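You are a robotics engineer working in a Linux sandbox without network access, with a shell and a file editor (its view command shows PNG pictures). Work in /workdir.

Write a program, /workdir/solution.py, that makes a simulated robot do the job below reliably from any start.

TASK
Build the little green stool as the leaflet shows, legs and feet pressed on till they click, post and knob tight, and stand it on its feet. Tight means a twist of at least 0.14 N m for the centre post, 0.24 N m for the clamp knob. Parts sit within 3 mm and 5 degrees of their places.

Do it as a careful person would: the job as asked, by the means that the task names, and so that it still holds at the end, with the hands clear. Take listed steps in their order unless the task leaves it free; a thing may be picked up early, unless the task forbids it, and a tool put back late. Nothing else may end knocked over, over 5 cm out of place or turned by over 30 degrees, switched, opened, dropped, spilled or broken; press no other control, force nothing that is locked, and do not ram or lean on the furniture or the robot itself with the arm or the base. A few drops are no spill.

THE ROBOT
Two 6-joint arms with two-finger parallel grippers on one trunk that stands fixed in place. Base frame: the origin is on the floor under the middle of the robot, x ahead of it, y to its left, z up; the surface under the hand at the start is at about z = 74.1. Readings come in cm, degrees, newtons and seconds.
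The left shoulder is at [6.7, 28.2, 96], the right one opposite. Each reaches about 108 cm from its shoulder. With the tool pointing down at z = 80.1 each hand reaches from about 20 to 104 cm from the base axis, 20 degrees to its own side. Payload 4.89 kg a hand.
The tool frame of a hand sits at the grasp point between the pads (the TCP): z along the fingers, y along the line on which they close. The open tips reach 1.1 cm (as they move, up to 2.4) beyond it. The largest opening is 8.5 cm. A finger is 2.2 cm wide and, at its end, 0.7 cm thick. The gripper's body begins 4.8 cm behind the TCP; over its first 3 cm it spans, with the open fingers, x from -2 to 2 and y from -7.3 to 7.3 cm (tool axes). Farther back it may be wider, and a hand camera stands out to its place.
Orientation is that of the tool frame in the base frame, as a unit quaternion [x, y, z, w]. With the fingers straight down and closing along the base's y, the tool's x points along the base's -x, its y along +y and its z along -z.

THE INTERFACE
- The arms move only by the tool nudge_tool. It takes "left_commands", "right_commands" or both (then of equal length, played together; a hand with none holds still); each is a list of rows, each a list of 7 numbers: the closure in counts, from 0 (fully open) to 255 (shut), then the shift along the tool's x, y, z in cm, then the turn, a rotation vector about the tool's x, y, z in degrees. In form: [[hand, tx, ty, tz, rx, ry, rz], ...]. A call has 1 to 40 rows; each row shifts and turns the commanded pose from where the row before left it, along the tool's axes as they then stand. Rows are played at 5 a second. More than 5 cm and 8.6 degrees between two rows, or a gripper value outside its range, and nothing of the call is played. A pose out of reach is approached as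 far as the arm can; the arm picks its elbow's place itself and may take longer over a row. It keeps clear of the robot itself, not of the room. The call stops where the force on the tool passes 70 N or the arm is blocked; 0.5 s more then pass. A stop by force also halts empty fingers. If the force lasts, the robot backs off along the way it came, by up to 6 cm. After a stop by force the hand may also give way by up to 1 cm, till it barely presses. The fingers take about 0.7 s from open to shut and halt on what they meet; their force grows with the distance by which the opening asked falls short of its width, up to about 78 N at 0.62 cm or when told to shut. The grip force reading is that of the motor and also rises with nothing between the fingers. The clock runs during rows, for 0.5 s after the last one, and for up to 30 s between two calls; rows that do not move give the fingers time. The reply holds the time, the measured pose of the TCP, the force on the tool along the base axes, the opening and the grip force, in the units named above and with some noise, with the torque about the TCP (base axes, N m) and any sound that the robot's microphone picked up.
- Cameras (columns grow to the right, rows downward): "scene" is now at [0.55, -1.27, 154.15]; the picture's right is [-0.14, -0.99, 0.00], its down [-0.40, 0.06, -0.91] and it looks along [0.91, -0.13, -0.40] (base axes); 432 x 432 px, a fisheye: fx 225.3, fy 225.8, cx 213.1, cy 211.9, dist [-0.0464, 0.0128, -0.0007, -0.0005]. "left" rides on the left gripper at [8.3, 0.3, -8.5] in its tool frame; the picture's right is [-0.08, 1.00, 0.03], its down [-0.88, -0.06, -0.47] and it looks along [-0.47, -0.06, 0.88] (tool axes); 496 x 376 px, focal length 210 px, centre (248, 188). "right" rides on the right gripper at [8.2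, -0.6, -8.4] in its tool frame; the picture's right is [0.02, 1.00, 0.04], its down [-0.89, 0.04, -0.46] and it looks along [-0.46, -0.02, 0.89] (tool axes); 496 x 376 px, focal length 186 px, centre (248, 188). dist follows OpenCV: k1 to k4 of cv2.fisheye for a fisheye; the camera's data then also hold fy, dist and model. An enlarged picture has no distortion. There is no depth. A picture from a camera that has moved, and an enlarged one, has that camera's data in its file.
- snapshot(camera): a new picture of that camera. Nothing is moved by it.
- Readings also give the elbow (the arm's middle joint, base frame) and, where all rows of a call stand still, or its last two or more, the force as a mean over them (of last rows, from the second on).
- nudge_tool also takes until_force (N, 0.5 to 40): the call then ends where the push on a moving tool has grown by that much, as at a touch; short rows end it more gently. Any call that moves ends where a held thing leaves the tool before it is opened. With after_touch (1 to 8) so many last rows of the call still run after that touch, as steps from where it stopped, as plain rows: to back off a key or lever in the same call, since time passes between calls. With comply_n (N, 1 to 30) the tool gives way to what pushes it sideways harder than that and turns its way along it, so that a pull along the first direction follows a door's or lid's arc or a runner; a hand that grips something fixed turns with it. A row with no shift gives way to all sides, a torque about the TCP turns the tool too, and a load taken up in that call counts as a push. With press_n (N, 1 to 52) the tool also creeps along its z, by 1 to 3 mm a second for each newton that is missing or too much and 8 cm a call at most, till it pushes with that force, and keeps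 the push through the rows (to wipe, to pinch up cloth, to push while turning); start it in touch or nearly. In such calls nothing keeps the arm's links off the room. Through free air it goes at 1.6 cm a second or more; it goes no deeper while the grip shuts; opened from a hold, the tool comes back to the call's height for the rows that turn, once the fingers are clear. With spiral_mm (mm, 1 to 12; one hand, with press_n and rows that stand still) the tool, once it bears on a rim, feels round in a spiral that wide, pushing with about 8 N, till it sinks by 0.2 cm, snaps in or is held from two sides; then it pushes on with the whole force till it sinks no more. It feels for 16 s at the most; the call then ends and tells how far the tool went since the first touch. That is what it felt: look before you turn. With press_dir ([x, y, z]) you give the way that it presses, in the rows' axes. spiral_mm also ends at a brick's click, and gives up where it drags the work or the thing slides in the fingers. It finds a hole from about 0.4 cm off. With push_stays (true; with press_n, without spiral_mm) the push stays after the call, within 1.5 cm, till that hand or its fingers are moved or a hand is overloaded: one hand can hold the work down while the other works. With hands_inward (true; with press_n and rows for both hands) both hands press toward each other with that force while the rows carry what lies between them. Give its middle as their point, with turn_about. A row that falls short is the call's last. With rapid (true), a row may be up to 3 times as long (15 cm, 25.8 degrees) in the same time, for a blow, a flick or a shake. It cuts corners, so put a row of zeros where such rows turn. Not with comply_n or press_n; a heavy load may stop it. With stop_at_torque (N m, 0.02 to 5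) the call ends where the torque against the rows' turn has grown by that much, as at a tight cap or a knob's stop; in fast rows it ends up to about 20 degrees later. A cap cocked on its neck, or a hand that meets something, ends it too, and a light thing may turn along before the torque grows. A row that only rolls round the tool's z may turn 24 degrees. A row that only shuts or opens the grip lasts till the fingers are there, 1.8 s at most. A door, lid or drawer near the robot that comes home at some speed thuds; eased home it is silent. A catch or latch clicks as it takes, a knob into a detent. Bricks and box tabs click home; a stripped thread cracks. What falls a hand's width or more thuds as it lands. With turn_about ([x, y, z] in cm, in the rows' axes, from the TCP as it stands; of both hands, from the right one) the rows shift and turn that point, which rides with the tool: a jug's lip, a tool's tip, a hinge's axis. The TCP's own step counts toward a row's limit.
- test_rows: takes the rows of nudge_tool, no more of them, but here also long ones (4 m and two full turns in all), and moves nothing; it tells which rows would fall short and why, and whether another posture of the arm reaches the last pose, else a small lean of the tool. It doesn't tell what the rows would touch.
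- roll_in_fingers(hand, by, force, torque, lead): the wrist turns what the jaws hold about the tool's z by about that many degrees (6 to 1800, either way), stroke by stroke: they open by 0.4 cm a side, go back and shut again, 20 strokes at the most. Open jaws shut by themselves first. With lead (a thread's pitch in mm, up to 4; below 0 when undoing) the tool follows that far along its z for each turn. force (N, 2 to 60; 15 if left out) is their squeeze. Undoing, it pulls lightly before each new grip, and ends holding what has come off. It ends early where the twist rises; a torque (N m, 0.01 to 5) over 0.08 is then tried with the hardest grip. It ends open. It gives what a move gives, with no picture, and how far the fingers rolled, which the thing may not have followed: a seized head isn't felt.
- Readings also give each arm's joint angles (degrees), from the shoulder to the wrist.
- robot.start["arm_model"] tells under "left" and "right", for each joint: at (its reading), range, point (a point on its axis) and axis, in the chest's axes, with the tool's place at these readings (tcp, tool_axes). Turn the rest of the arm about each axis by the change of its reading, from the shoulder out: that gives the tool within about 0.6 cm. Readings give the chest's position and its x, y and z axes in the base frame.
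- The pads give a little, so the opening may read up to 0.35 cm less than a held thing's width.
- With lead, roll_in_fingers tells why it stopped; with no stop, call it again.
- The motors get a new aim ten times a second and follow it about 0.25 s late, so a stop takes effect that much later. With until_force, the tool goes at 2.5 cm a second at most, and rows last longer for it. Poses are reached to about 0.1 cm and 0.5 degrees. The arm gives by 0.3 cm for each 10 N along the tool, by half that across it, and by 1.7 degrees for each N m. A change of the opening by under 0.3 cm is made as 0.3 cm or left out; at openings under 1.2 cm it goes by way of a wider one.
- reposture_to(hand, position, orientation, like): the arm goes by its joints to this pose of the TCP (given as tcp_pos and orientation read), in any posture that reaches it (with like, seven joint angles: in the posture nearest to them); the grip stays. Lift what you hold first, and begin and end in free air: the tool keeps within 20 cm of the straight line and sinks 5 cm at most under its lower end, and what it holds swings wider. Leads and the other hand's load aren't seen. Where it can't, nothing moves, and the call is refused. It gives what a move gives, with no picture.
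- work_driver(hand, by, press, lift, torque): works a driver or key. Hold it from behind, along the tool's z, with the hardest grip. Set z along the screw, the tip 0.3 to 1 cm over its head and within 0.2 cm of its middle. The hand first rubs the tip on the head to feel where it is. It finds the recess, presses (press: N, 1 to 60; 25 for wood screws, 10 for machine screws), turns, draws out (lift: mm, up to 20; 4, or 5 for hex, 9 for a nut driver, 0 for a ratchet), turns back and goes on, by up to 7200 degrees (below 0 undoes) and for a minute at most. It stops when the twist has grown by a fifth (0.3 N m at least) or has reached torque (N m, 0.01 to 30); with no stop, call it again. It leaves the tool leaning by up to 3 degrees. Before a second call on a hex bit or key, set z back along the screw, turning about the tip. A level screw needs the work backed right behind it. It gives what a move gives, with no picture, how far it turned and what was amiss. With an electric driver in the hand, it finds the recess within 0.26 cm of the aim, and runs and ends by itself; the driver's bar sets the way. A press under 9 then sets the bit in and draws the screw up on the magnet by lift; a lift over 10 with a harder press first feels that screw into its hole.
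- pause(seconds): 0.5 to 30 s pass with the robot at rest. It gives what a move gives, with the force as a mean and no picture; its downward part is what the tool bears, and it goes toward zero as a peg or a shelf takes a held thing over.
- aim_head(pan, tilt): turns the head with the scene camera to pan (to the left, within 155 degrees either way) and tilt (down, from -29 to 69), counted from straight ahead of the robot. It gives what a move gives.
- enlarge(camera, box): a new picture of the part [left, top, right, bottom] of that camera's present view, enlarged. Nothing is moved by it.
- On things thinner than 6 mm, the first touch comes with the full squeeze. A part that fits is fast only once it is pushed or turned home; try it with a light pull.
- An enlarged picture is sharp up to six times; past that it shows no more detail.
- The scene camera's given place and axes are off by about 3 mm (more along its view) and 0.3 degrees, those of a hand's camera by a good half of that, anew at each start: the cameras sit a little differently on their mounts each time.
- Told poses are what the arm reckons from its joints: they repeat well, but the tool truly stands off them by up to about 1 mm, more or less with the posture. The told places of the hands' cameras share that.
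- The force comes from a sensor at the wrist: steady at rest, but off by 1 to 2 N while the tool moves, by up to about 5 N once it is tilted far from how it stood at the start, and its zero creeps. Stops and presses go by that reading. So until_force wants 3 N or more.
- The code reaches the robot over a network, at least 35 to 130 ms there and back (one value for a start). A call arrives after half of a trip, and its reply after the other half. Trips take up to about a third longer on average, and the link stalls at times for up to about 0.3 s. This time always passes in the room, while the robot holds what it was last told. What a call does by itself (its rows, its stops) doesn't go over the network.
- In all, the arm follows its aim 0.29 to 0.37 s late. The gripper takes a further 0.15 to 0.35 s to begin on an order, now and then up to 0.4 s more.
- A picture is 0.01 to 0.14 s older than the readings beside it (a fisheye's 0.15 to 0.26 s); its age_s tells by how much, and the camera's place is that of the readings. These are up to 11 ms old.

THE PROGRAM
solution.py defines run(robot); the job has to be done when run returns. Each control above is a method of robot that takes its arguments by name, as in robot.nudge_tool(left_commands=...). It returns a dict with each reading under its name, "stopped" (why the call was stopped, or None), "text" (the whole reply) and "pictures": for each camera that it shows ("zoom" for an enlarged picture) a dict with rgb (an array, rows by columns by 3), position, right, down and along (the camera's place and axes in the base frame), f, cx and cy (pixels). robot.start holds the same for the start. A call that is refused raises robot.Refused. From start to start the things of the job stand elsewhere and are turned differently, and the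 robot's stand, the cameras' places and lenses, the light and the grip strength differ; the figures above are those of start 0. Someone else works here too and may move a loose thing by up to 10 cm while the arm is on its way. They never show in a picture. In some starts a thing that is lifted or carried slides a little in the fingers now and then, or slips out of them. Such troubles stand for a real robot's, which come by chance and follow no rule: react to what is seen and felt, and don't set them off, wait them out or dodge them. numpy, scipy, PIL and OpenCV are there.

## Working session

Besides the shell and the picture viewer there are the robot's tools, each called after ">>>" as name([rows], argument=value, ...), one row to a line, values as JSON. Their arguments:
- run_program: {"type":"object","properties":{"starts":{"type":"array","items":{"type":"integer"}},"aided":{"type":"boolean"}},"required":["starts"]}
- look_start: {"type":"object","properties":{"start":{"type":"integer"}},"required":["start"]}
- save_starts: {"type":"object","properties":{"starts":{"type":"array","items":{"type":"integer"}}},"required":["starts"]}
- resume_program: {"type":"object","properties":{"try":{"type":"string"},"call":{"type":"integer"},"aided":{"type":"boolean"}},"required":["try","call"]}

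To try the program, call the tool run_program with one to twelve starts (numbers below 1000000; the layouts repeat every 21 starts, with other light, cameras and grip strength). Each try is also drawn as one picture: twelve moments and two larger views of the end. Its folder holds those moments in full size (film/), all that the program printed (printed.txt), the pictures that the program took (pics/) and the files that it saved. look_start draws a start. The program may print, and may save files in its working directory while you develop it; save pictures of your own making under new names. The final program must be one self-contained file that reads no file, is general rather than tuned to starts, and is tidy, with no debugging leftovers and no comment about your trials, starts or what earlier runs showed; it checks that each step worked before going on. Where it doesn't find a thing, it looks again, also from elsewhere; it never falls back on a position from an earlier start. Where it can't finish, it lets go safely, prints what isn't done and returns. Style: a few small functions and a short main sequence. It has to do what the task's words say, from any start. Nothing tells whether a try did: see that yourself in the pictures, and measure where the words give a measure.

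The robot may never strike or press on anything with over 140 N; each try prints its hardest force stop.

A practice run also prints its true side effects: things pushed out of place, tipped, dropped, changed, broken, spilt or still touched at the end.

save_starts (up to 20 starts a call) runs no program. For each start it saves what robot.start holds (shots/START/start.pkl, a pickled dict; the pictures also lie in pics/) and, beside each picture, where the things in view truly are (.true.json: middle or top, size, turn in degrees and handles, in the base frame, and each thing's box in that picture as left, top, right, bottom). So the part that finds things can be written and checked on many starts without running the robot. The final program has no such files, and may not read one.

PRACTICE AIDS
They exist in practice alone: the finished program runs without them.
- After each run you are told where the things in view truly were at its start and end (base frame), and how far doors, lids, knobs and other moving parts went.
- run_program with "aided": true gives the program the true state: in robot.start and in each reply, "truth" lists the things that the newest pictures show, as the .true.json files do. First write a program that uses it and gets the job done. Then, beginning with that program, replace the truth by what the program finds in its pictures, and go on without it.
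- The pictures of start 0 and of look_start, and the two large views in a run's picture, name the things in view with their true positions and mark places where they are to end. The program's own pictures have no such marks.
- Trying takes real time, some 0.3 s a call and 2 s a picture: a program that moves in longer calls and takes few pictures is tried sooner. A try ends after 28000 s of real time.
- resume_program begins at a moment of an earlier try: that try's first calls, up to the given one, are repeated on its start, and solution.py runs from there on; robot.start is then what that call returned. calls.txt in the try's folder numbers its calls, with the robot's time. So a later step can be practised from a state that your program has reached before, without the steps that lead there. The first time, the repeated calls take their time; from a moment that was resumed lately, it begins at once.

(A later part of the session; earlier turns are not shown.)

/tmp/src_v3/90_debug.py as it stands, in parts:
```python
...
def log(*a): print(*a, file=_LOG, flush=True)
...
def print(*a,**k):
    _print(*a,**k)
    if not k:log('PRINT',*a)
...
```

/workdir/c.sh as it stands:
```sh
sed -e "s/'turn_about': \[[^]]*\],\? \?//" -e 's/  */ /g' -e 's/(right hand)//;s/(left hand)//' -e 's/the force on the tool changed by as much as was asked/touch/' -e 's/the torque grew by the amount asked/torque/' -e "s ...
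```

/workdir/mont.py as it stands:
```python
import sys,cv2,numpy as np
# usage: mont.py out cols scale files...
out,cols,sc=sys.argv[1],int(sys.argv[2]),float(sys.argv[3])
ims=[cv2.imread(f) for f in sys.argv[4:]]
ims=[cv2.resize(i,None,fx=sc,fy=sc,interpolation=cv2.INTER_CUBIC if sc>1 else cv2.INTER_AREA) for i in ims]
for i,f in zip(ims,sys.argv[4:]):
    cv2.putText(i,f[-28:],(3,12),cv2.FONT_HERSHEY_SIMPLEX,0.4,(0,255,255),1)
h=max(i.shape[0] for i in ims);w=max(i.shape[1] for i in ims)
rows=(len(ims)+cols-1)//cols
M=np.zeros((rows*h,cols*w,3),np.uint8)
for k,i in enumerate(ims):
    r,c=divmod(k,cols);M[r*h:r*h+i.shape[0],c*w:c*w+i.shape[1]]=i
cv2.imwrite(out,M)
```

```bash
cd /workdir && awk '/== mount foot/{f=1} f' runs/029_start48/log.txt | grep -v '^     seat' | sed -n '1,64p' | sh c.sh 150
```

```text
== mount foot real 1116
== pick foot real 1116
GRASP right foot [ 67.9 -29.16 77.43] [-0.01 -0.01 -1. ] w5.2 held [ 0. -0. 2.62]
 #479 t882 R9 [65.95, -34.73, 93.18] F[-0.1, 0.6, 0.2] Mz-0.02 op6.57/0 q7=14
 #481 t885 R9 [68.01, -29.05, 84.87] F[0.0, 0.6, 0.7] Mz0.01 op6.57/0 q7=20
SEEN foot [ 67.79 -29.22 75.77] ax[ 0.04 -0. 1. ] q0.98 ERR[-0.01 -0.02 0.07] tilt2/0 q2 0.98
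GRASP right foot [ 67.85 -29.23 77.29] [-0.04 0. -1. ] w5.2 held [-0. 0. 2.62]
 #483 t887 R2 [68.12, -29.27, 84.81] F[0.2, 0.8, 0.4] Mz-0.01 op5.16/0 q7=19
 #484 t888 R3 [68.04, -29.3, 81.01] F[0.0, 0.3, 0.7] Mz-0.01 op5.16/0 q7=20
 #485 t891 {until_force: 5} R10 [67.8, -29.16, 77.26] F[0.2, 0.3, 0.9] Mz-0.01 op5.16/0 q7=20
 #486 t893 R1 [67.82, -29.17, 77.28] F[0.1, 0.5, 0.8] Mz-0.01 op3.56/0 q7=19
 #487 t894 R1 [67.82, -29.17, 77.3] F[-0.1, 0.5, 1.3] Mz-0.01 op2.96/10 q7=19
 #488 t895 R1 [67.82, -29.17, 77.3] F[0.0, 0.5, 1.5] Mz-0.01 op2.96/10 q7=19
 #489 t896 R5 [67.83, -29.17, 81.32] F[0.1, 0.3, 0.0] Mz-0.02 op2.96/10 q7=19
LOAD foot [ 67.9 -29.11 79.78] ax[ 0.04 -0.01 1. ] q0.67 ERR[ 0. 0.09 -0.02] tilt2/0 held [-0.08 0. 2.67] [-0.01 -0. -1. ]
== line_up real 1127
PRINT Mishap: the foot slipped out of the right hand.
== free_hands real 1129
 #493 t901 R1 [79.42, -18.47, 93.62] F[0.0, -0.2, 0.3] Mz-0.02 op4.6/0 q7=102
 #494 t903 R4 [79.41, -18.39, 99.64] F[0.1, 0.3, -0.2] Mz-0.03 op4.6/0 q7=102
 #495 t906 R14 [48.01, -32.94, 120.0] F[0.0, 0.3, 0.3] Mz-0.03 op4.6/0 q7=-6
 #498 t910 L14 [80.12, 14.02, 108.04] F[0.7, -0.6, 0.4] Mz0.03 op8.52/0 q7=-71 R14 [82.06, -34.62, 108.06] F[-0.9, 0.5, 1.1] Mz0.03 op8.52/0 q7=-87
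SURVEY table 74.66 scale 1.008 
 foot [ 70.73 -38.29 76.37] ax[-0.14 0. 0.99] q0.00 ERR[0.03 0.11 0.17] tilt8/16 
 foot [ 74.69 -31.04 76.7 ] ax[ 0.08 -0.01 1. ] q0.00 ERR[0.09 0.06 0.1 ] tilt5/0 
 foot [71.52 15.44 76.56] ax[-0.02 -0.01 1. ] q0.00 ERR[ 0.02 -0.06 0.06] tilt2/0 
 foot [ 98.21 -22.36 75.87] ax[0.02 0.03 1. ] q0.00 ERR[ 18.81 -4.26 -14.03] tilt2/25
== mount foot real 1137
== pick foot real 1137
GRASP right foot [ 70.53 -38.29 77.87] [ 0.14 -0. -0.99] w5.2 held [0. 0. 2.62]
 #501 t914 L14 [47.95, 33.02, 119.91] F[0.2, -0.6, 0.5] Mz-0.02 op8.52/0 q7=-6
 #502 t917 R10 [68.71, -44.27, 94.44] F[0.1, 0.2, 0.2] Mz-0.01 op6.53/0 q7=-15
 #504 t919 R7 [69.53, -38.23, 85.3] F[-0.3, 0.1, 0.4] Mz0.0 op6.53/0 q7=-9
SEEN foot [ 70.58 -38.4 76.28] ax[-0.28 0.02 0.96] q0.94 ERR[-0.12 -0. 0.08] tilt16/16 q2 0.98
GRASP right foot [ 70.16 -38.38 77.73] [ 0.28 -0.02 -0.96] w5.2 held [-0. 0. 2.62]
 #506 t921 R3 [67.98, -38.22, 84.92] F[0.0, -0.2, 0.4] Mz-0.01 op5.2/0 q7=-9
 #507 t922 R3 [69.16, -38.33, 81.29] F[-0.6, -0.2, 0.4] Mz-0.01 op5.2/0 q7=-9
 #508 t925 {until_force: 5} R10 [70.19, -38.43, 77.7] F[-0.4, 0.0, 1.1] Mz0.0 op5.2/0 q7=-9
 #509 t926 R1 [70.2, -38.44, 77.7] F[-0.7, 0.1, 0.9] Mz-0.01 op3.6/0 q7=-9
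 #510 t928 R1 [70.18, -38.44, 77.74] F[-0.6, 0.0, 1.1] Mz-0.01 op2.83/21 q7=-9 stopped in row 1 : the held thing left the tool
 #511 t929 R1 [70.18, -38.44, 77.73] F[-0.7, 0.1, 0.9] Mz-0.01 op2.79/15 q7=-9 stopped in row 1 : the held thing left the tool
 #512 t931 R5 [70.17, -38.43, 81.71] F[-0.3, 0.0, 0.1] Mz-0.03 op2.79/14 q7=-9
LOAD foot [ 70.76 -38.43 80.11] ax[-0.27 0.02 0.96] q0.68 ERR[ 0.06 0.07 -0.09] tilt16/16 held [-0.02 0. 2.7 ] [-0.01 0. -1. ]
== line_up real 1150
 #515 t934 R14 [79.21, -18.62, 93.99] F[-0.9, -0.2, 4.9] Mz0.0 op2.79/14 q7=102
LOAD foot [ 79.49 -16.47 94.41] ax[ 0. -0. 1.] q0.33 ERR[0.29 2.23 2.11] tilt0/1 held [-0.01 0. 2.71] [-0.01 0. -1. ]
SEAT seat [73.9 -9.75 76.43] ax[-0. 0. 1.] q0.70 ERR[-0.1 -0.05 -0.07] tilt0/0 yaw0.2
 #520 t936 R2 [79.3, -18.7, 93.46] F[-1.0, -0.1, 14.6] Mz-0.03 op2.76/14 q7=103
```

```bash
cd /workdir && sed -n '479,490p' runs/029_start52/log.txt | grep foot | sh c.sh 150; grep -h 'left the tool' runs/029_*/log.txt | wc -l; head -c 600 runs/029_start52/calls.txt; sed -n '354,359p' runs/029_start52/calls.txt | cut -c1-250; awk '/== mount foot/{f=1} f' runs/029_start48/log.txt | grep '^==\|PRINT\|^LOAD\|^SEEN\|^     foot\|heard' | sed -n '20,140p' | sed -e 's/real.*//' -e 's/ held.*//' | sh c.sh 110 | grep -v 'line_up\|== pick\|== mount'
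```

```text
 foot [ 59.24 -52.4 76.76] ax[ 0.04 -0.01 1. ] q0.00 ERR[ 0.04 -0. 0.06] tilt2/0 
 foot [ 58.48 -61.85 76.74] ax[0.03 0.01 1. ] q0.00 ERR[-0.02 0.05 0.04] tilt2/0 
 foot [ 66.86 -43.49 76.7 ] ax[ 0.01 -0.03 1. ] q0.00 ERR[ 0.06 0.01 -0. ] tilt2/0 
 foot [ 61.56 -41.06 76.66] ax[-0.04 0.04 1. ] q0.00 ERR[-0.04 0.04 -0.04] tilt3/0
== mount foot real 950
17
1 1.3 s aim_head
2 1.4 s snapshot
3 1.5 s snapshot
4 1.6 s snapshot
5 4.4 s nudge_tool
6 4.4 s enlarge
7 4.5 s enlarge
8 8.1 s nudge_tool
9 8.2 s snapshot
10 8.3 s snapshot
11 12.1 s nudge_tool
12 16.2 s nudge_tool
13 16.3 s snapshot
14 19.0 s nudge_tool
15 19.1 s snapshot
16 23.2 s nudge_tool
17 26.9 s nudge_tool
18 27.0 s snapshot
19 29.7 s nudge_tool
20 30.0 s snapshot
21 32.7 s nudge_tool
22 32.8 s snapshot
23 36.7 s nudge_tool
24 36.8 s enlarge
25 36.9 s enlarge
26 40.4 s nudge_tool
27 40.6 s snapshot
28 40.7 s snapshot
29 49.2 s nudge_tool
30 52.7 s nudge_tool
31 56.4 s nudge_tool
32 57.354 644.4 s nudge_tool
355 646.7 s nudge_tool
356 648.1 s nudge_tool
357 649.6 s nudge_tool
358 650.6 s nudge_tool
359 652.2 s nudge_tool
LOAD foot [ 79.41 -16.61 93.7 ] ax[ 0. -0.01 1. ] q0.45 ERR[0.21 1.69 1.4 ] tilt0/11
PRINT Mishap: the foot did not go on.
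== free_hands 
 foot [71.57 15.44 76.47] ax[-0.04 -0.01 1. ] q0.00 ERR[ 0.07 -0.06 -0.03] tilt2/0 
 foot [ 75.05 -31.14 76.38] ax[0.03 0.02 1. ] q0.00 ERR[ 0.35 -0.04 -0.22] tilt2/0
LOAD foot [ 69.94 -45.18 110.51] ax[ 0. -0.43 -0.9 ] q0.91 ERR[-0.06 -0.28 -0.39] tilt155/35
== hand_over 
LOAD foot [87.2 11.86 94.04] ax[ 0. 0.86 -0.52] q0.79 ERR[0. 0.26 0.44] tilt121/60
PRINT Mishap: there is no way to hand the foot over.
== free_hands 
 foot [71.55 15.43 76.57] ax[0.04 0.02 1. ] q0.00 ERR[ 0.05 -0.07 0.07] tilt2/0 
 foot [ 74.71 -31.04 76.71] ax[ 0.09 -0.03 1. ] q0.00 ERR[0.01 0.06 0.11] tilt5/0
LOAD foot [ 83.95 -28.77 111.38] ax[ 0. -0.6 -0.8] q0.93 ERR[-0.05 -0.37 0.08] tilt143/37
== set_down 
SEEN foot [71.49 15.52 76.66] ax[ 0.01 -0.01 1. ] q0.97 ERR[-0.01 0.02 0.16] tilt1/0 q2 0.98
LOAD foot [71.54 15.49 80.45] ax[ 0.02 -0.02 1. ] q0.71 ERR[ 0.04 -0.01 0.05] tilt2/0
LOAD foot [80.92 -0.17 92.16] ax[0. 0.01 1. ] q0.71 ERR[0.02 0.03 0.06] tilt0/1
== push_top 
 #604 t1088 {press_n: 52} L8 [80.8, -0.32, 92.66] F[-7.3, 3.8, 52.6] Mz0.02 op0.0/61 q7=106 heard: snap
SEEN foot [ 74.61 -31.12 76.59] ax[0.03 0.01 1. ] q0.98 ERR[-0.09 -0.02 -0.01] tilt2/0 q2 0.98
PRINT Mishap: the foot slipped out of the right hand.
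== free_hands 
 foot [ 74.59 -30.95 76.73] ax[0.05 0.02 1. ] q0.00 ERR[-0.01 0.05 0.13] tilt3/0 
 foot [66.35 9.05 75.91] ax[-0.02 -0.04 1. ] q0.00 ERR[-0.05 -0.05 0.21] tilt2/0
SEEN foot [66.3 9.13 75.89] ax[ 0.01 -0.01 1. ] q0.98 ERR[-0.1 0.03 0.19] tilt1/0 q2 0.98
LOAD foot [66.39 9.04 79.67] ax[ 0.02 -0. 1. ] q0.67 ERR[ 0.09 -0.06 -0.03] tilt1/0
LOAD foot [68.74 0.64 92.04] ax[ 0. -0. 1.] q0.70 ERR[-0.06 0.04 0.04] tilt0/1
== push_top 
 #657 t1168 {press_n: 52} L8 [68.75, 0.55, 92.67] F[-7.5, 2.2, 51.1] Mz0.05 op0.0/61 q7=110 heard: snap
SEEN foot [ 74.49 -31.02 76.66] ax[0.02 0. 1. ] q0.98 ERR[-0.11 -0.02 0.06] tilt1/0 q2 0.99
LOAD foot [ 74.52 -30.95 80.48] ax[ 0.02 -0. 1. ] q0.65 ERR[ 0.02 0.05 -0.02] tilt1/0
LOAD foot [ 80.04 -15.26 93.98] ax[0.01 0. 1. ] q0.28 ERR[0.24 2.04 1.88] tilt0/1
LOAD foot [ 79.86 -15.57 93.68] ax[-0. 0. 1.] q0.36 ERR[0.26 1.63 1.58] tilt0/1
LOAD foot [ 80.74 -16.33 93.51] ax[-0. 0. 1.] q0.18 ERR[0.54 1.57 1.51] tilt0/1
PRINT Mishap: the foot did not go on.
== free_hands 
LOAD foot [ 70.05 -45.51 110.44] ax[ 0. -0.4 -0.92] q0.94 ERR[-0.05 -0.21 -0.16] tilt157/24
== set_down 
SEEN foot [67.04 7.12 75.54] ax[ 0.08 -0.02 -1. ] q0.89 ERR[-0.06 0.02 -0.16] tilt175/0 q2 0.83
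LOAD foot [67. 7.23 79.51] ax[ 0.06 -0.03 -1. ] q0.65 ERR[-0. -0.07 -0.19] tilt176/0
== set_down 
SEEN foot [66.71 6.75 76.17] ax[-1. -0.05 0.06] q0.92 ERR[-0.09 -0.05 -0.13] tilt87/88 q2 0.93
LOAD foot [66.92 7.28 80.21] ax[-1. -0.05 0.06] q0.85 ERR[-0.08 -0.02 0.01] tilt87/86
== hand_over 
LOAD foot [84.02 16.31 94.18] ax[-0. -0.62 0.78] q0.84 ERR[-0.08 0.01 -0.02] tilt39/38
LOAD foot [84.07 16.33 94.18] ax[ 0. -0.62 0.78] q0.75 ERR[-0.03 0.03 -0.02] tilt38/38
LOAD foot [ 81.5 -16.71 93.5 ] ax[-0. -0.01 1. ] q0.33 ERR[0.1 1.79 1.8 ] tilt1/6
 #775 t1390 {until_force: 5} R13 [81.45, -18.25, 93.77] F[-0.3, 0.5, 0.7] Mz-0.02 op3.31/44 q7=100 heard: snap
LOAD foot [ 81.57 -16.72 93.66] ax[-0. -0. 1.] q0.38 ERR[0.17 1.78 1.76] tilt0/0
LOAD foot [ 82.49 -16.82 93.97] ax[-0.01 -0.02 1. ] q0.46 ERR[0.69 1.88 2.07] tilt1/0
PRINT Mishap: the foot did not go on.
== free_hands 
LOAD foot [ 83.96 -29.22 109.7 ] ax[ 0. -0.39 -0.92] q0.91 ERR[-0.04 -0.22 -0.1 ] tilt157/24
== set_down 
SEEN foot [66.99 6.17 75.55] ax[ 0.06 -0.04 -1. ] q0.89 ERR[-0.11 -0.03 -0.15] tilt176/0 q2 0.82
LOAD foot [67.02 6.16 79.43] ax[ 0.07 -0.03 -1. ] q0.57 ERR[ 0.02 -0.04 -0.27] tilt175/0
== set_down 
SEEN foot [66.7 6.13 76.28] ax[-0.99 0.11 0.08] q0.94 ERR[-0.1 0.03 -0.02] tilt85/86 q2 0.94
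PRINT Mishap: the left hand missed the foot.
== free_hands 
 foot [66.52 5.95 76.81] ax[-0.07 -0.11 0.99] q0.00 ERR[-0.28 -0.15 0.51] tilt7/86
SEEN foot [66.83 6.04 76.14] ax[-0.28 -0.03 0.96] q0.53 ERR[ 0.03 -0.06 -0.16] tilt17/86 q2 0.55
LOAD foot [66.98 5.97 80.33] ax[-0.3 -0.02 0.95] q0.71 ERR[0.08 0.07 0.03] tilt17/86
PRINT Mishap: the foot slipped out of the right hand.
== free_hands 
PRINT Mishap: no foot is to be seen.
== free_hands 
PRINT Mishap: no foot is to be seen.
== free_hands 
PRINT Mishap: no foot is to be seen.
== free_hands 
PRINT Mishap: no foot is to be seen.
== free_hands 
PRINT Mishap: no foot is to be seen.
== free_hands 
PRINT Not done: fit a foot, fit a foot, stand the stool on its feet.
```

```bash
cd /workdir && cat > st3.py <<'EOF'
import re,glob,sys
for f in sorted(sum([glob.glob(f'runs/{b}_*/log.txt') for b in sys.argv[1:]],[])):
    T=open(f).read();L=T.split('\n');sc=re.findall(r'scale (\S+)',T);o=[]
    for i,l in enumerate(L):
        if l.startswith('SEEN foot'):
            s='';on=False
            for x in L[i+2:i+16]:
                if not x.startswith('  #'):
                    s+=' !!!'*x.startswith('PRINT');break
                m=re.search(r'op(\S+)',x)
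                if on and m:s+=' '+m[1]+'*'*('left the' in x)
                on=on or 'until' in x
            o.append(' '.join(s.split()[1:] if '/0' in s[:8] else s.split()))
    if o:print(f[5:-8].replace('start',''),'w%.2f'%(3.35*float(sc[-1])),max(map(int,re.findall(r'op\S+/(\d+)',T))),' | '.join(o[:5]))
EOF
python st3.py 020 022 029
```

```text
020_27 w3.39 62 3.0/7 3.0/7 | 2.95/7 2.95/6 | 3.27/5* 2.95/7 | 3.05/7 3.0/6
020_28 w3.26 92 2.89/7 2.89/7 | 2.85/7 2.85/7 | 2.85/8 2.85/7 | 2.85/7 2.85/7
020_30 w3.37 34 3.03/5 3.03/5 | 3.03/5 3.03/5 | 3.03/5 3.03/5 | 3.03/6 3.03/6
020_39 w3.44 77 !!! | 3.0/20* 3.04/8* | 3.04/7* 3.0/7 | 3.04/8* 3.04/7 | 3.04/8 3.04/9
020_40 w3.45 41 3.12/6 3.08/7 | 3.12/6 3.12/6 | 3.12/5 3.12/6 | 3.12/6 3.12/7 | 3.08/7 3.08/7
020_5 w3.32 73 3.09/11* !!! | 2.79/17 2.79/17 | 3.09/14* 2.88/14 | 2.92/10 2.92/10 | 2.79/16 2.79/16
022_13 w3.41 53 3.02/7 3.02/7 | 3.1/6 3.1/6 | 3.02/8 3.02/8 | 3.1/6 3.1/6
022_15 w3.34 30 !!! | 3.04/8 3.04/8 | 3.04/8 3.07/8 | 3.04/7 3.04/6 | 3.07/7 3.07/6
022_16 w3.31 62 2.93/6 2.93/7 | 2.93/6 2.93/6 | 2.93/7 2.93/6 | 2.89/7 2.89/7
022_17 w3.41 70 2.63/48 2.99/19* !!! | 2.92/17 2.92/17 | 3.1/10 3.1/10 | 3.24/16* 3.1/11
022_18 w3.45 32 3.16/7 3.16/6 | 3.16/5 3.16/6 | !!! | 3.19/6 3.19/6 | 3.16/7 3.16/6
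022_40 w3.45 41 3.16/5 3.16/6 | 3.16/5 3.16/6 | 3.12/7 3.08/6 | 3.08/7 3.08/7
029_19 w3.46 51 3.02/7 3.02/7 3.02/6 | 3.02/7 3.02/6 3.02/6 | 2.99/7 2.99/7 2.99/7 | 3.1/6 3.1/6 3.1/6
029_20 w3.40 37 3.12/7 3.12/8 3.12/7 | 3.07/9 3.07/9 3.07/9 | 3.07/8 3.07/8 3.07/8 | 3.12/7 3.12/7 3.12/8
029_45 w3.35 30 2.81/0 2.81/0 !!! | 3.15/0* 2.97/5 2.88/6 | 2.69/25 3.63/1* !!! | 2.88/6 2.88/6 2.88/6 | 2.92/8 2.92/7 2.92/7
029_47 w3.32 56 2.95/10 2.95/10 2.95/10 | 2.92/11 2.92/11 2.92/12 | 2.95/12* 2.95/9 2.95/9 | 2.52/38 2.92/13* 2.92/12
029_48 w3.38 72 2.96/10 2.96/10 2.96/10 | 2.83/21* 2.79/15* 2.79/14 | 2.79/14 2.79/14 2.79/14 | 2.92/18* 3.0/11* !!! | 2.76/16 2.76/15 2.76/15
029_50 w3.25 33 2.92/7 2.92/7 2.92/8 | 2.92/7 2.92/7 2.92/7 | 2.92/7 2.92/8 2.92/8 | 2.92/7 2.92/7 2.92/7
029_51 w3.39 83 2.95/8 2.95/8 2.95/8 | 2.95/9 2.95/9 2.95/9 | 2.95/8 2.95/9 2.95/9 | 2.95/10 2.95/10 2.95/10
029_52 w3.27 60 2.88/6* 2.97/12* !!! | 2.88/9 2.88/9 2.88/8 | 2.79/3 2.97/13* 2.79/11 | 2.88/7 2.88/8 2.88/7 | 2.88/7 2.88/7 2.88/7
029_53 w3.49 46 3.15/8 3.15/8 3.15/8 | 3.18/8 3.18/7 3.18/7 | 3.15/8 3.15/8 3.15/8 | 3.11/10 3.11/10 3.11/10
029_54 w3.24 78 2.84/12 2.84/12 2.84/13 | 2.88/10 2.88/11 2.88/10 | 2.84/10 2.84/11 2.84/10 | 2.84/11 2.84/11 2.84/10
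029_55 w3.43 32 3.04/7 3.04/7 3.04/8 | 3.67/1* 3.04/8 3.04/8 | 3.08/8 3.04/9 3.04/8 | 3.08/10 3.04/9 3.04/8
```

```bash
cd /workdir && cat > st4.py <<'EOF'
import re,glob,sys
for f in sorted(sum([glob.glob(f'runs/{b}_*/log.txt') for b in sys.argv[1:]],[])):
    L=open(f).read().split('\n')
    for i,l in enumerate(L):
        if 'slipped out' in l:
            k=l.split()[3];h=l.split()[-2][0].upper()
            g=lambda x:re.search(r't\d+',x)[0]+re.search(h+r'\d+ (\[.*?\])',x)[1]+x.partition('heard')[2]
            mv=lambda X:[x for x in X if x.startswith('  #') and re.search(h+r'\d+ \[',x)]
            st=[x for x in L[:i] if x.startswith('==')][-1].split()[1]
            pk=max(j for j in range(i) if L[j].startswith('SEEN'))
            lift=[x for x in L[pk:i] if 'until' in x][:1]
            print(f[5:-8].replace('start',''),k,st,'picked',re.search(r't\d+',lift[0])[0] if lift else '',g(mv(L[:i])[-1]),'->',g(mv(L[i:])[0]))
EOF
python st4.py '01[6-9]' '02[0-2]' 029
```

```text
020_14 leg line_up picked t259 t262[82.97, 51.4, 90.79] -> t266[79.91, 31.75, 98.77]
020_28 leg hand_over picked t416 t438[88.9, 3.97, 99.76] -> t446[88.92, 3.82, 99.5]
020_40 post line_up picked t135 t198[79.17, -7.61, 83.48] -> t201[79.2, -7.59, 86.22]
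020_5 foot pick picked t811 t813[71.56, -40.46, 77.35] -> t816[71.56, -40.45, 81.39]
022_14 brace line_up picked t518 t521[86.79, -23.2, 82.05] -> t526[72.37, 7.62, 93.24]
022_15 leg pick picked t453 t454[98.06, 10.45, 76.79] -> t458[98.04, 10.44, 80.7]
022_45 leg line_up picked t311 t324[79.95, -2.23, 88.71] -> t328[79.97, -2.21, 86.86]
029_20 seat pick picked t87 t89[74.24, 4.69, 78.55] -> t93[74.24, 4.62, 82.58]
029_20 post line_up picked t151 t169[85.03, 13.25, 96.52] -> t183[73.84, -4.44, 84.55]
029_48 brace line_up picked t647 t651[94.78, -35.35, 82.57] -> t655[83.47, -22.03, 93.89]
029_48 foot line_up picked t891 t896[67.83, -29.17, 81.32] -> t901[79.42, -18.47, 93.62]
029_48 foot pick picked t1109 t1113[74.64, -31.0, 78.15] -> t1116[74.65, -30.99, 82.14]
029_48 foot line_up picked t1568 t1574[66.43, 5.94, 81.62] -> t1580[83.16, -19.29, 93.26]
029_52 foot pick picked t643 t648[61.7, -41.18, 78.18] -> t651[61.67, -41.16, 82.18]
029_54 foot line_up picked t910 t916[68.88, -37.39, 81.04] -> t921[72.11, -24.79, 93.43]: thud, thud
```

```bash
cd /workdir && grep -h FAST runs/02[29]_*/log.txt | sed -e 's/seat.* q/q/' | awk '{print $2,$3}' | sort | uniq -c | awk '{printf "%s %s x%s; ",$2,$3,$1}'; echo; grep -n 'no way to fit' -B8 runs/029_start54/log.txt | sh c.sh 170; grep -n 'missed the leg' -B7 runs/029_start53/log.txt runs/029_start48/log.txt -h | sh c.sh 170;  grep -n 'met something' -B7 runs/029_start{48,45,47}/log.txt -h | sh c.sh 150
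```

```text
False q0.83 x1; True q0.29 x1; True q0.61 x1; True q0.65 x1; True q0.66 x2; True q0.68 x1; True q0.70 x2; True q0.71 x2; True q0.72 x2; True q0.73 x4; True q0.75 x2; True q0.76 x1; True q0.77 x2; True q0.78 x1; True q0.79 x1; True q0.80 x2; True q0.81 x1; True q0.82 x1; True q0.83 x2; True q0.85 x1; True q0.86 x3; True q0.87 x1; True q0.90 x1; True q0.91 x1; True q0.92 x1; 
311- #222 t410 L15 [47.87, 32.9, 119.92] F[0.0, 0.9, 0.2] Mz0.01 op4.76/0 q7=-6
312- #223 t415 R19 [85.02, -0.71, 90.02] F[-0.2, 0.3, 1.4] Mz0.01 op2.28/77 q7=115
315-LOAD leg [85. -0.66 85.16] ax[-0. -0.02 1. ] q0.97 ERR[-0.1 -0.06 -0.14] tilt1/2 held [-0.14 0.02 11.81] [ 0.01 -0. -1. ]
318-SEAT seat [76.17 -4.82 75.41] ax[0. 0. 1.] q0.74 ERR[ 0.07 -0.02 -0.09] tilt0/0 yaw0.4
319:PRINT Mishap: there is no way to fit the leg.
461-SEEN leg [105.79 22.07 76.12] ax[-0.5 -0.87 -0.01] q0.95 ERR[ 0.09 -0.03 0.12] tilt90/90 q2 0.97
462-GRASP left leg [106.23 24.32 77.27] [ 0.66 0.22 -0.72] w7.8 held [3.24 0. 4.72]
463- #327 t603 L2 [101.32, 22.66, 82.63] F[0.6, -0.3, 0.4] Mz0.1 op7.8/0 q7=-161
464- #328 t605 L3 [103.83, 23.5, 79.98] F[-0.8, -0.2, 0.3] Mz0.05 op7.8/0 q7=-161
465- #329 t607 {until_force: 5} L10 [106.15, 24.32, 77.23] F[-0.3, -0.3, 0.7] Mz0.08 op7.8/0 q7=-162
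466- #330 t610 L1 [106.12, 24.29, 77.41] F[-0.2, -0.8, 3.5] Mz0.13 op3.71/44 q7=-162
467:PRINT Mishap: the left hand missed the leg.
--
444-SEEN leg [102.99 12.06 78.37] ax[-0.77 -0.58 0.25] q0.32 ERR[-1.91 0.86 2.17] tilt75/90 q2 0.33
445-GRASP left leg [102.18 11.97 79.73] [ 0.51 0.06 -0.86] w6.4 held [-5.23 0. 6.63]
446- #306 t556 L3 [98.38, 11.56, 86.15] F[1.8, 0.0, 0.9] Mz0.01 op6.47/0 q7=27
447- #307 t557 L3 [100.3, 11.81, 82.88] F[1.8, 0.5, 0.5] Mz0.0 op6.47/0 q7=27
448- #308 t560 {until_force: 5} L10 [102.22, 11.89, 79.77] F[1.5, 0.1, 0.5] Mz0.0 op6.47/0 q7=27
449- #309 t561 L1 [102.26, 11.87, 80.26] F[2.1, -0.6, 7.1] Mz0.04 op0.0/61 q7=27
450:PRINT Mishap: the left hand missed the leg.
322- #229 t425 L3 [96.51, 16.78, 85.5] F[0.9, -0.2, 1.2] Mz-0.01 op4.84/0 q7=39
323- #230 t427 L3 [97.69, 16.92, 81.8] F[0.8, -0.3, 0.4] Mz0.01 op4.84/0 q7=39
324- #231 t428 {until_force: 5} L10 [98.12, 16.95, 80.45] F[1.3, 0.9, 2.1] Mz-0.02 op4.84/0 q7=39 stopped in row 7 : touch
325- #232 t430 L4 [98.11, 16.92, 80.62] F[1.2, 0.3, 0.8] Mz-0.01 op4.84/0 q7=39
326- #233 t431 L1 [98.11, 16.92, 80.63] F[1.3, 0.3, 0.9] Mz-0.01 op3.35/0 q7=39
327- #234 t433 L1 [98.11, 16.92, 80.62] F[1.2, 0.3, 0.8] Mz-0.02 op4.84/0 q7=39
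328- #235 t434 {until_force: 9} L8 [98.24, 16.96, 80.45] F[0.7, 0.3, 1.7] Mz0.0 op4.88/0 q7=39 stopped in row 5 : touch
329:PRINT Mishap: the fingers met something beside the leg.
--
359- #249 t460 L3 [96.8, 16.72, 85.6] F[1.0, 0.6, 1.1] Mz-0.03 op4.84/0 q7=40
360- #250 t461 L3 [97.93, 16.83, 81.87] F[0.7, 0.5, 0.2] Mz-0.03 op4.84/0 q7=40
361- #251 t463 {until_force: 5} L10 [98.38, 16.84, 80.44] F[0.8, 0.3, 0.7] Mz0.0 op4.84/0 q7=40 stopped in row 7 : touch
362- #252 t464 L4 [98.38, 16.84, 80.66] F[0.5, -0.1, 0.6] Mz0.01 op4.84/0 q7=40
363- #253 t466 L1 [98.37, 16.84, 80.66] F[0.7, 0.2, 0.2] Mz-0.03 op3.31/0 q7=40
364- #254 t467 L1 [98.37, 16.84, 80.66] F[0.7, 0.1, 0.3] Mz-0.02 op4.84/0 q7=40
365- #255 t468 {until_force: 9} L8 [98.51, 16.81, 80.44] F[1.1, 0.6, 1.8] Mz-0.02 op4.84/0 q7=40 stopped in row 4 : touch
366:PRINT Mishap: the fingers met something beside the leg.
--
76- #44 t100 L3 [78.18, -0.7, 83.78] F[0.4, -0.1, 0.0] Mz0.0 op4.32/0 q7=-110
77- #45 t101 L3 [78.38, -0.44, 79.87] F[-0.1, 0.0, -0.1] Mz0.0 op4.32/0 q7=-110
78- #46 t103 {until_force: 5} L10 [78.53, -0.28, 77.79] F[0.0, 0.3, 1.2] Mz-0.01 op4.32/0 q7=-111 stopped in row 8 : touch
79- #47 t105 L4 [78.44, -0.3, 77.98] F[0.1, 0.5, 0.0] Mz-0.01 op4.32/0 q7=-111
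80- #48 t106 L1 [78.44, -0.3, 77.98] F[0.3, 0.3, 0.0] Mz0.01 op2.83/0 q7=-111
81- #49 t107 L1 [78.44, -0.3, 77.99] F[0.2, 0.3, 0.2] Mz0.01 op4.32/0 q7=-111
82- #50 t109 {until_force: 9} L6 [78.56, -0.3, 77.76] F[-0.5, 0.2, 1.2] Mz-0.02 op4.32/0 q7=-111 stopped in row 5 : touch
83:PRINT Mishap: the fingers met something beside the post.
--
94- #57 t106 L3 [72.7, 30.19, 84.61] F[-0.4, -0.4, -0.1] Mz0.02 op4.39/0 q7=83
95- #58 t108 L3 [72.61, 29.56, 80.76] F[-0.2, -0.1, 0.0] Mz0.02 op4.39/0 q7=84
96- #59 t110 {until_force: 5} L10 [72.65, 29.16, 78.4] F[-0.3, 0.4, 0.2] Mz0.02 op4.39/0 q7=83 stopped in row 9 : touch
97- #60 t111 L4 [72.66, 29.17, 78.6] F[-0.1, -0.3, -0.8] Mz0.0 op4.39/0 q7=83
98- #61 t113 L1 [72.65, 29.17, 78.6] F[-0.1, 0.1, -0.4] Mz0.01 op2.81/0 q7=83
99- #62 t114 L1 [72.66, 29.17, 78.6] F[-0.1, -0.2, -0.3] Mz0.01 op4.39/0 q7=83
100- #63 t115 {until_force: 9} L5 [72.65, 29.18, 78.37] F[-0.9, 0.1, 1.8] Mz0.01 op4.39/0 q7=83 stopped in row 4 : touch
101:PRINT Mishap: the fingers met something beside the post.
```

```bash
cd /workdir && sed -n '315,445p' runs/029_start48/log.txt | grep 'SEEN\|GRASP\|     leg\|PRINT' | sh c.sh 130; grep -h -m2 'SEEN post\|GRASP.* post' -A0 runs/029_start{45,47}/log.txt | sh c.sh; grep -h -m2 'SEEN post' -A1 runs/029_start{45,47}/log.txt | sh c.sh;  python mont.py /tmp/m.png 3 0.8 runs/029_start48/v0228_seen.jpg runs/029_start45/v0043_seen.jpg runs/029_start47/v0056_seen.jpg
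```

```text
SEEN leg [103.63 19.17 76.39] ax[ 0.84 0.54 -0.07] q0.80 ERR[-0.07 -0.13 -0.01] tilt94/95 q2 0.81
GRASP left leg [98.79 17.02 78.33] [ 0.3 0.03 -0.95] w4.8 held [ 2.32 -0. 0.92]
PRINT Mishap: the fingers met something beside the leg.
 leg [102.53 14.02 76.36] ax[ 0.74 0.67 -0.08] q0.00 ERR[ 0.13 -0.08 -0.04] tilt95/95 
 leg [103.72 19.17 76.89] ax[ 0.84 0.52 -0.16] q0.00 ERR[-0.28 -0.03 0.49] tilt99/95 
GRASP left leg [99.23 16.35 79.02] [ 0.33 0.21 -0.92] w4.8 held [2.09 0. 0.17]
SEEN leg [103.85 19.14 76.47] ax[ 0.83 0.55 -0.07] q0.84 ERR[-0.15 -0.06 0.07] tilt94/95 q2 0.81
GRASP left leg [99.04 16.92 78.41] [ 0.3 0.03 -0.95] w4.8 held [ 2.32 -0. 0.92]
PRINT Mishap: the fingers met something beside the leg.
 leg [102.56 13.96 76.35] ax[ 0.74 0.67 -0.08] q0.00 ERR[ 0.06 -0.14 -0.05] tilt95/95 
 leg [104.14 19.3 76.87] ax[ 0.83 0.53 -0.16] q0.00 ERR[0.04 0. 0.47] tilt99/95 
GRASP left leg [101.13 17.73 78.67] [ 0.4 0.02 -0.91] w6.4 held [ 3.7 0. -0.84]
SEEN leg [104.03 19.27 76.42] ax[ 0.83 0.56 -0.07] q0.84 ERR[-0.07 -0.03 0.02] tilt94/95 q2 0.82
GRASP left leg [100.46 18.6 78.13] [ 0.31 0.04 -0.95] w4.8 held [ 4.1 -0. 0.28]
GRASP left leg [98.46 10.85 78.5 ] [ 0.31 -0.06 -0.95] w6.4 held [ 2.36 -0. 1.16]
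SEEN leg [102.99 12.06 78.37] ax[-0.77 -0.58 0.25] q0.32 ERR[-1.91 0.86 2.17] tilt75/90 q2 0.33
GRASP left leg [102.18 11.97 79.73] [ 0.51 0.06 -0.86] w6.4 held [-5.23 0. 6.63]
GRASP left post [80.25 -1.36 76.35] [-0.02 -0.02 -1. ] w4.3 held [2.1 0. 1.23]
--
SEEN post [78.57 -1.99 74.89] ax[-0.68 -0.73 -0.08] q0.81 ERR[ 0.03 0.02 -0.19] tilt95/90 q2 0.93
--
GRASP left post [72.68 28.56 77.13] [-0. -0. -1.] w4.3 held [1.18 0. 1.23]
--
SEEN post [72.75 31.15 75.58] ax[ 0.05 0.99 -0.15] q0.62 ERR[-0.01 0.18 -0.36] tilt98/90 q2 0.59
SEEN post [78.57 -1.99 74.89] ax[-0.68 -0.73 -0.08] q0.81 ERR[ 0.03 0.02 -0.19] tilt95/90 q2 0.93
GRASP left post [78.58 -0.23 76.24] [ 0.06 0.06 -1. ] w4.3 held [2.1 0. 1.23]
--
SEEN post [77.51 -0.92 74.87] ax[-0.67 -0.74 -0.03] q0.72 ERR[ 0.17 -0.02 -0.16] tilt92/90 q2 0.63
GRASP left post [77.48 -0.94 76.11] [ 0.02 0.02 -1. ] w4.3 held [3.49 0. 1.23]
--
SEEN post [72.75 31.15 75.58] ax[ 0.05 0.99 -0.15] q0.62 ERR[-0.01 0.18 -0.36] tilt98/90 q2 0.59
GRASP left post [72.65 29.07 77.14] [-0.01 -0.15 -0.99] w4.3 held [ 1.18 -0. 1.23]
--
SEEN post [73.02 31.06 75.58] ax[ 0.04 1. -0.08] q0.85 ERR[ 0.06 -0.01 -0.29] tilt94/90 q2 0.91
GRASP left post [72.42 29.97 77.15] [ 0.01 0.27 -0.96] w4.3 held [ 2.61 -0. 0.62]
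```

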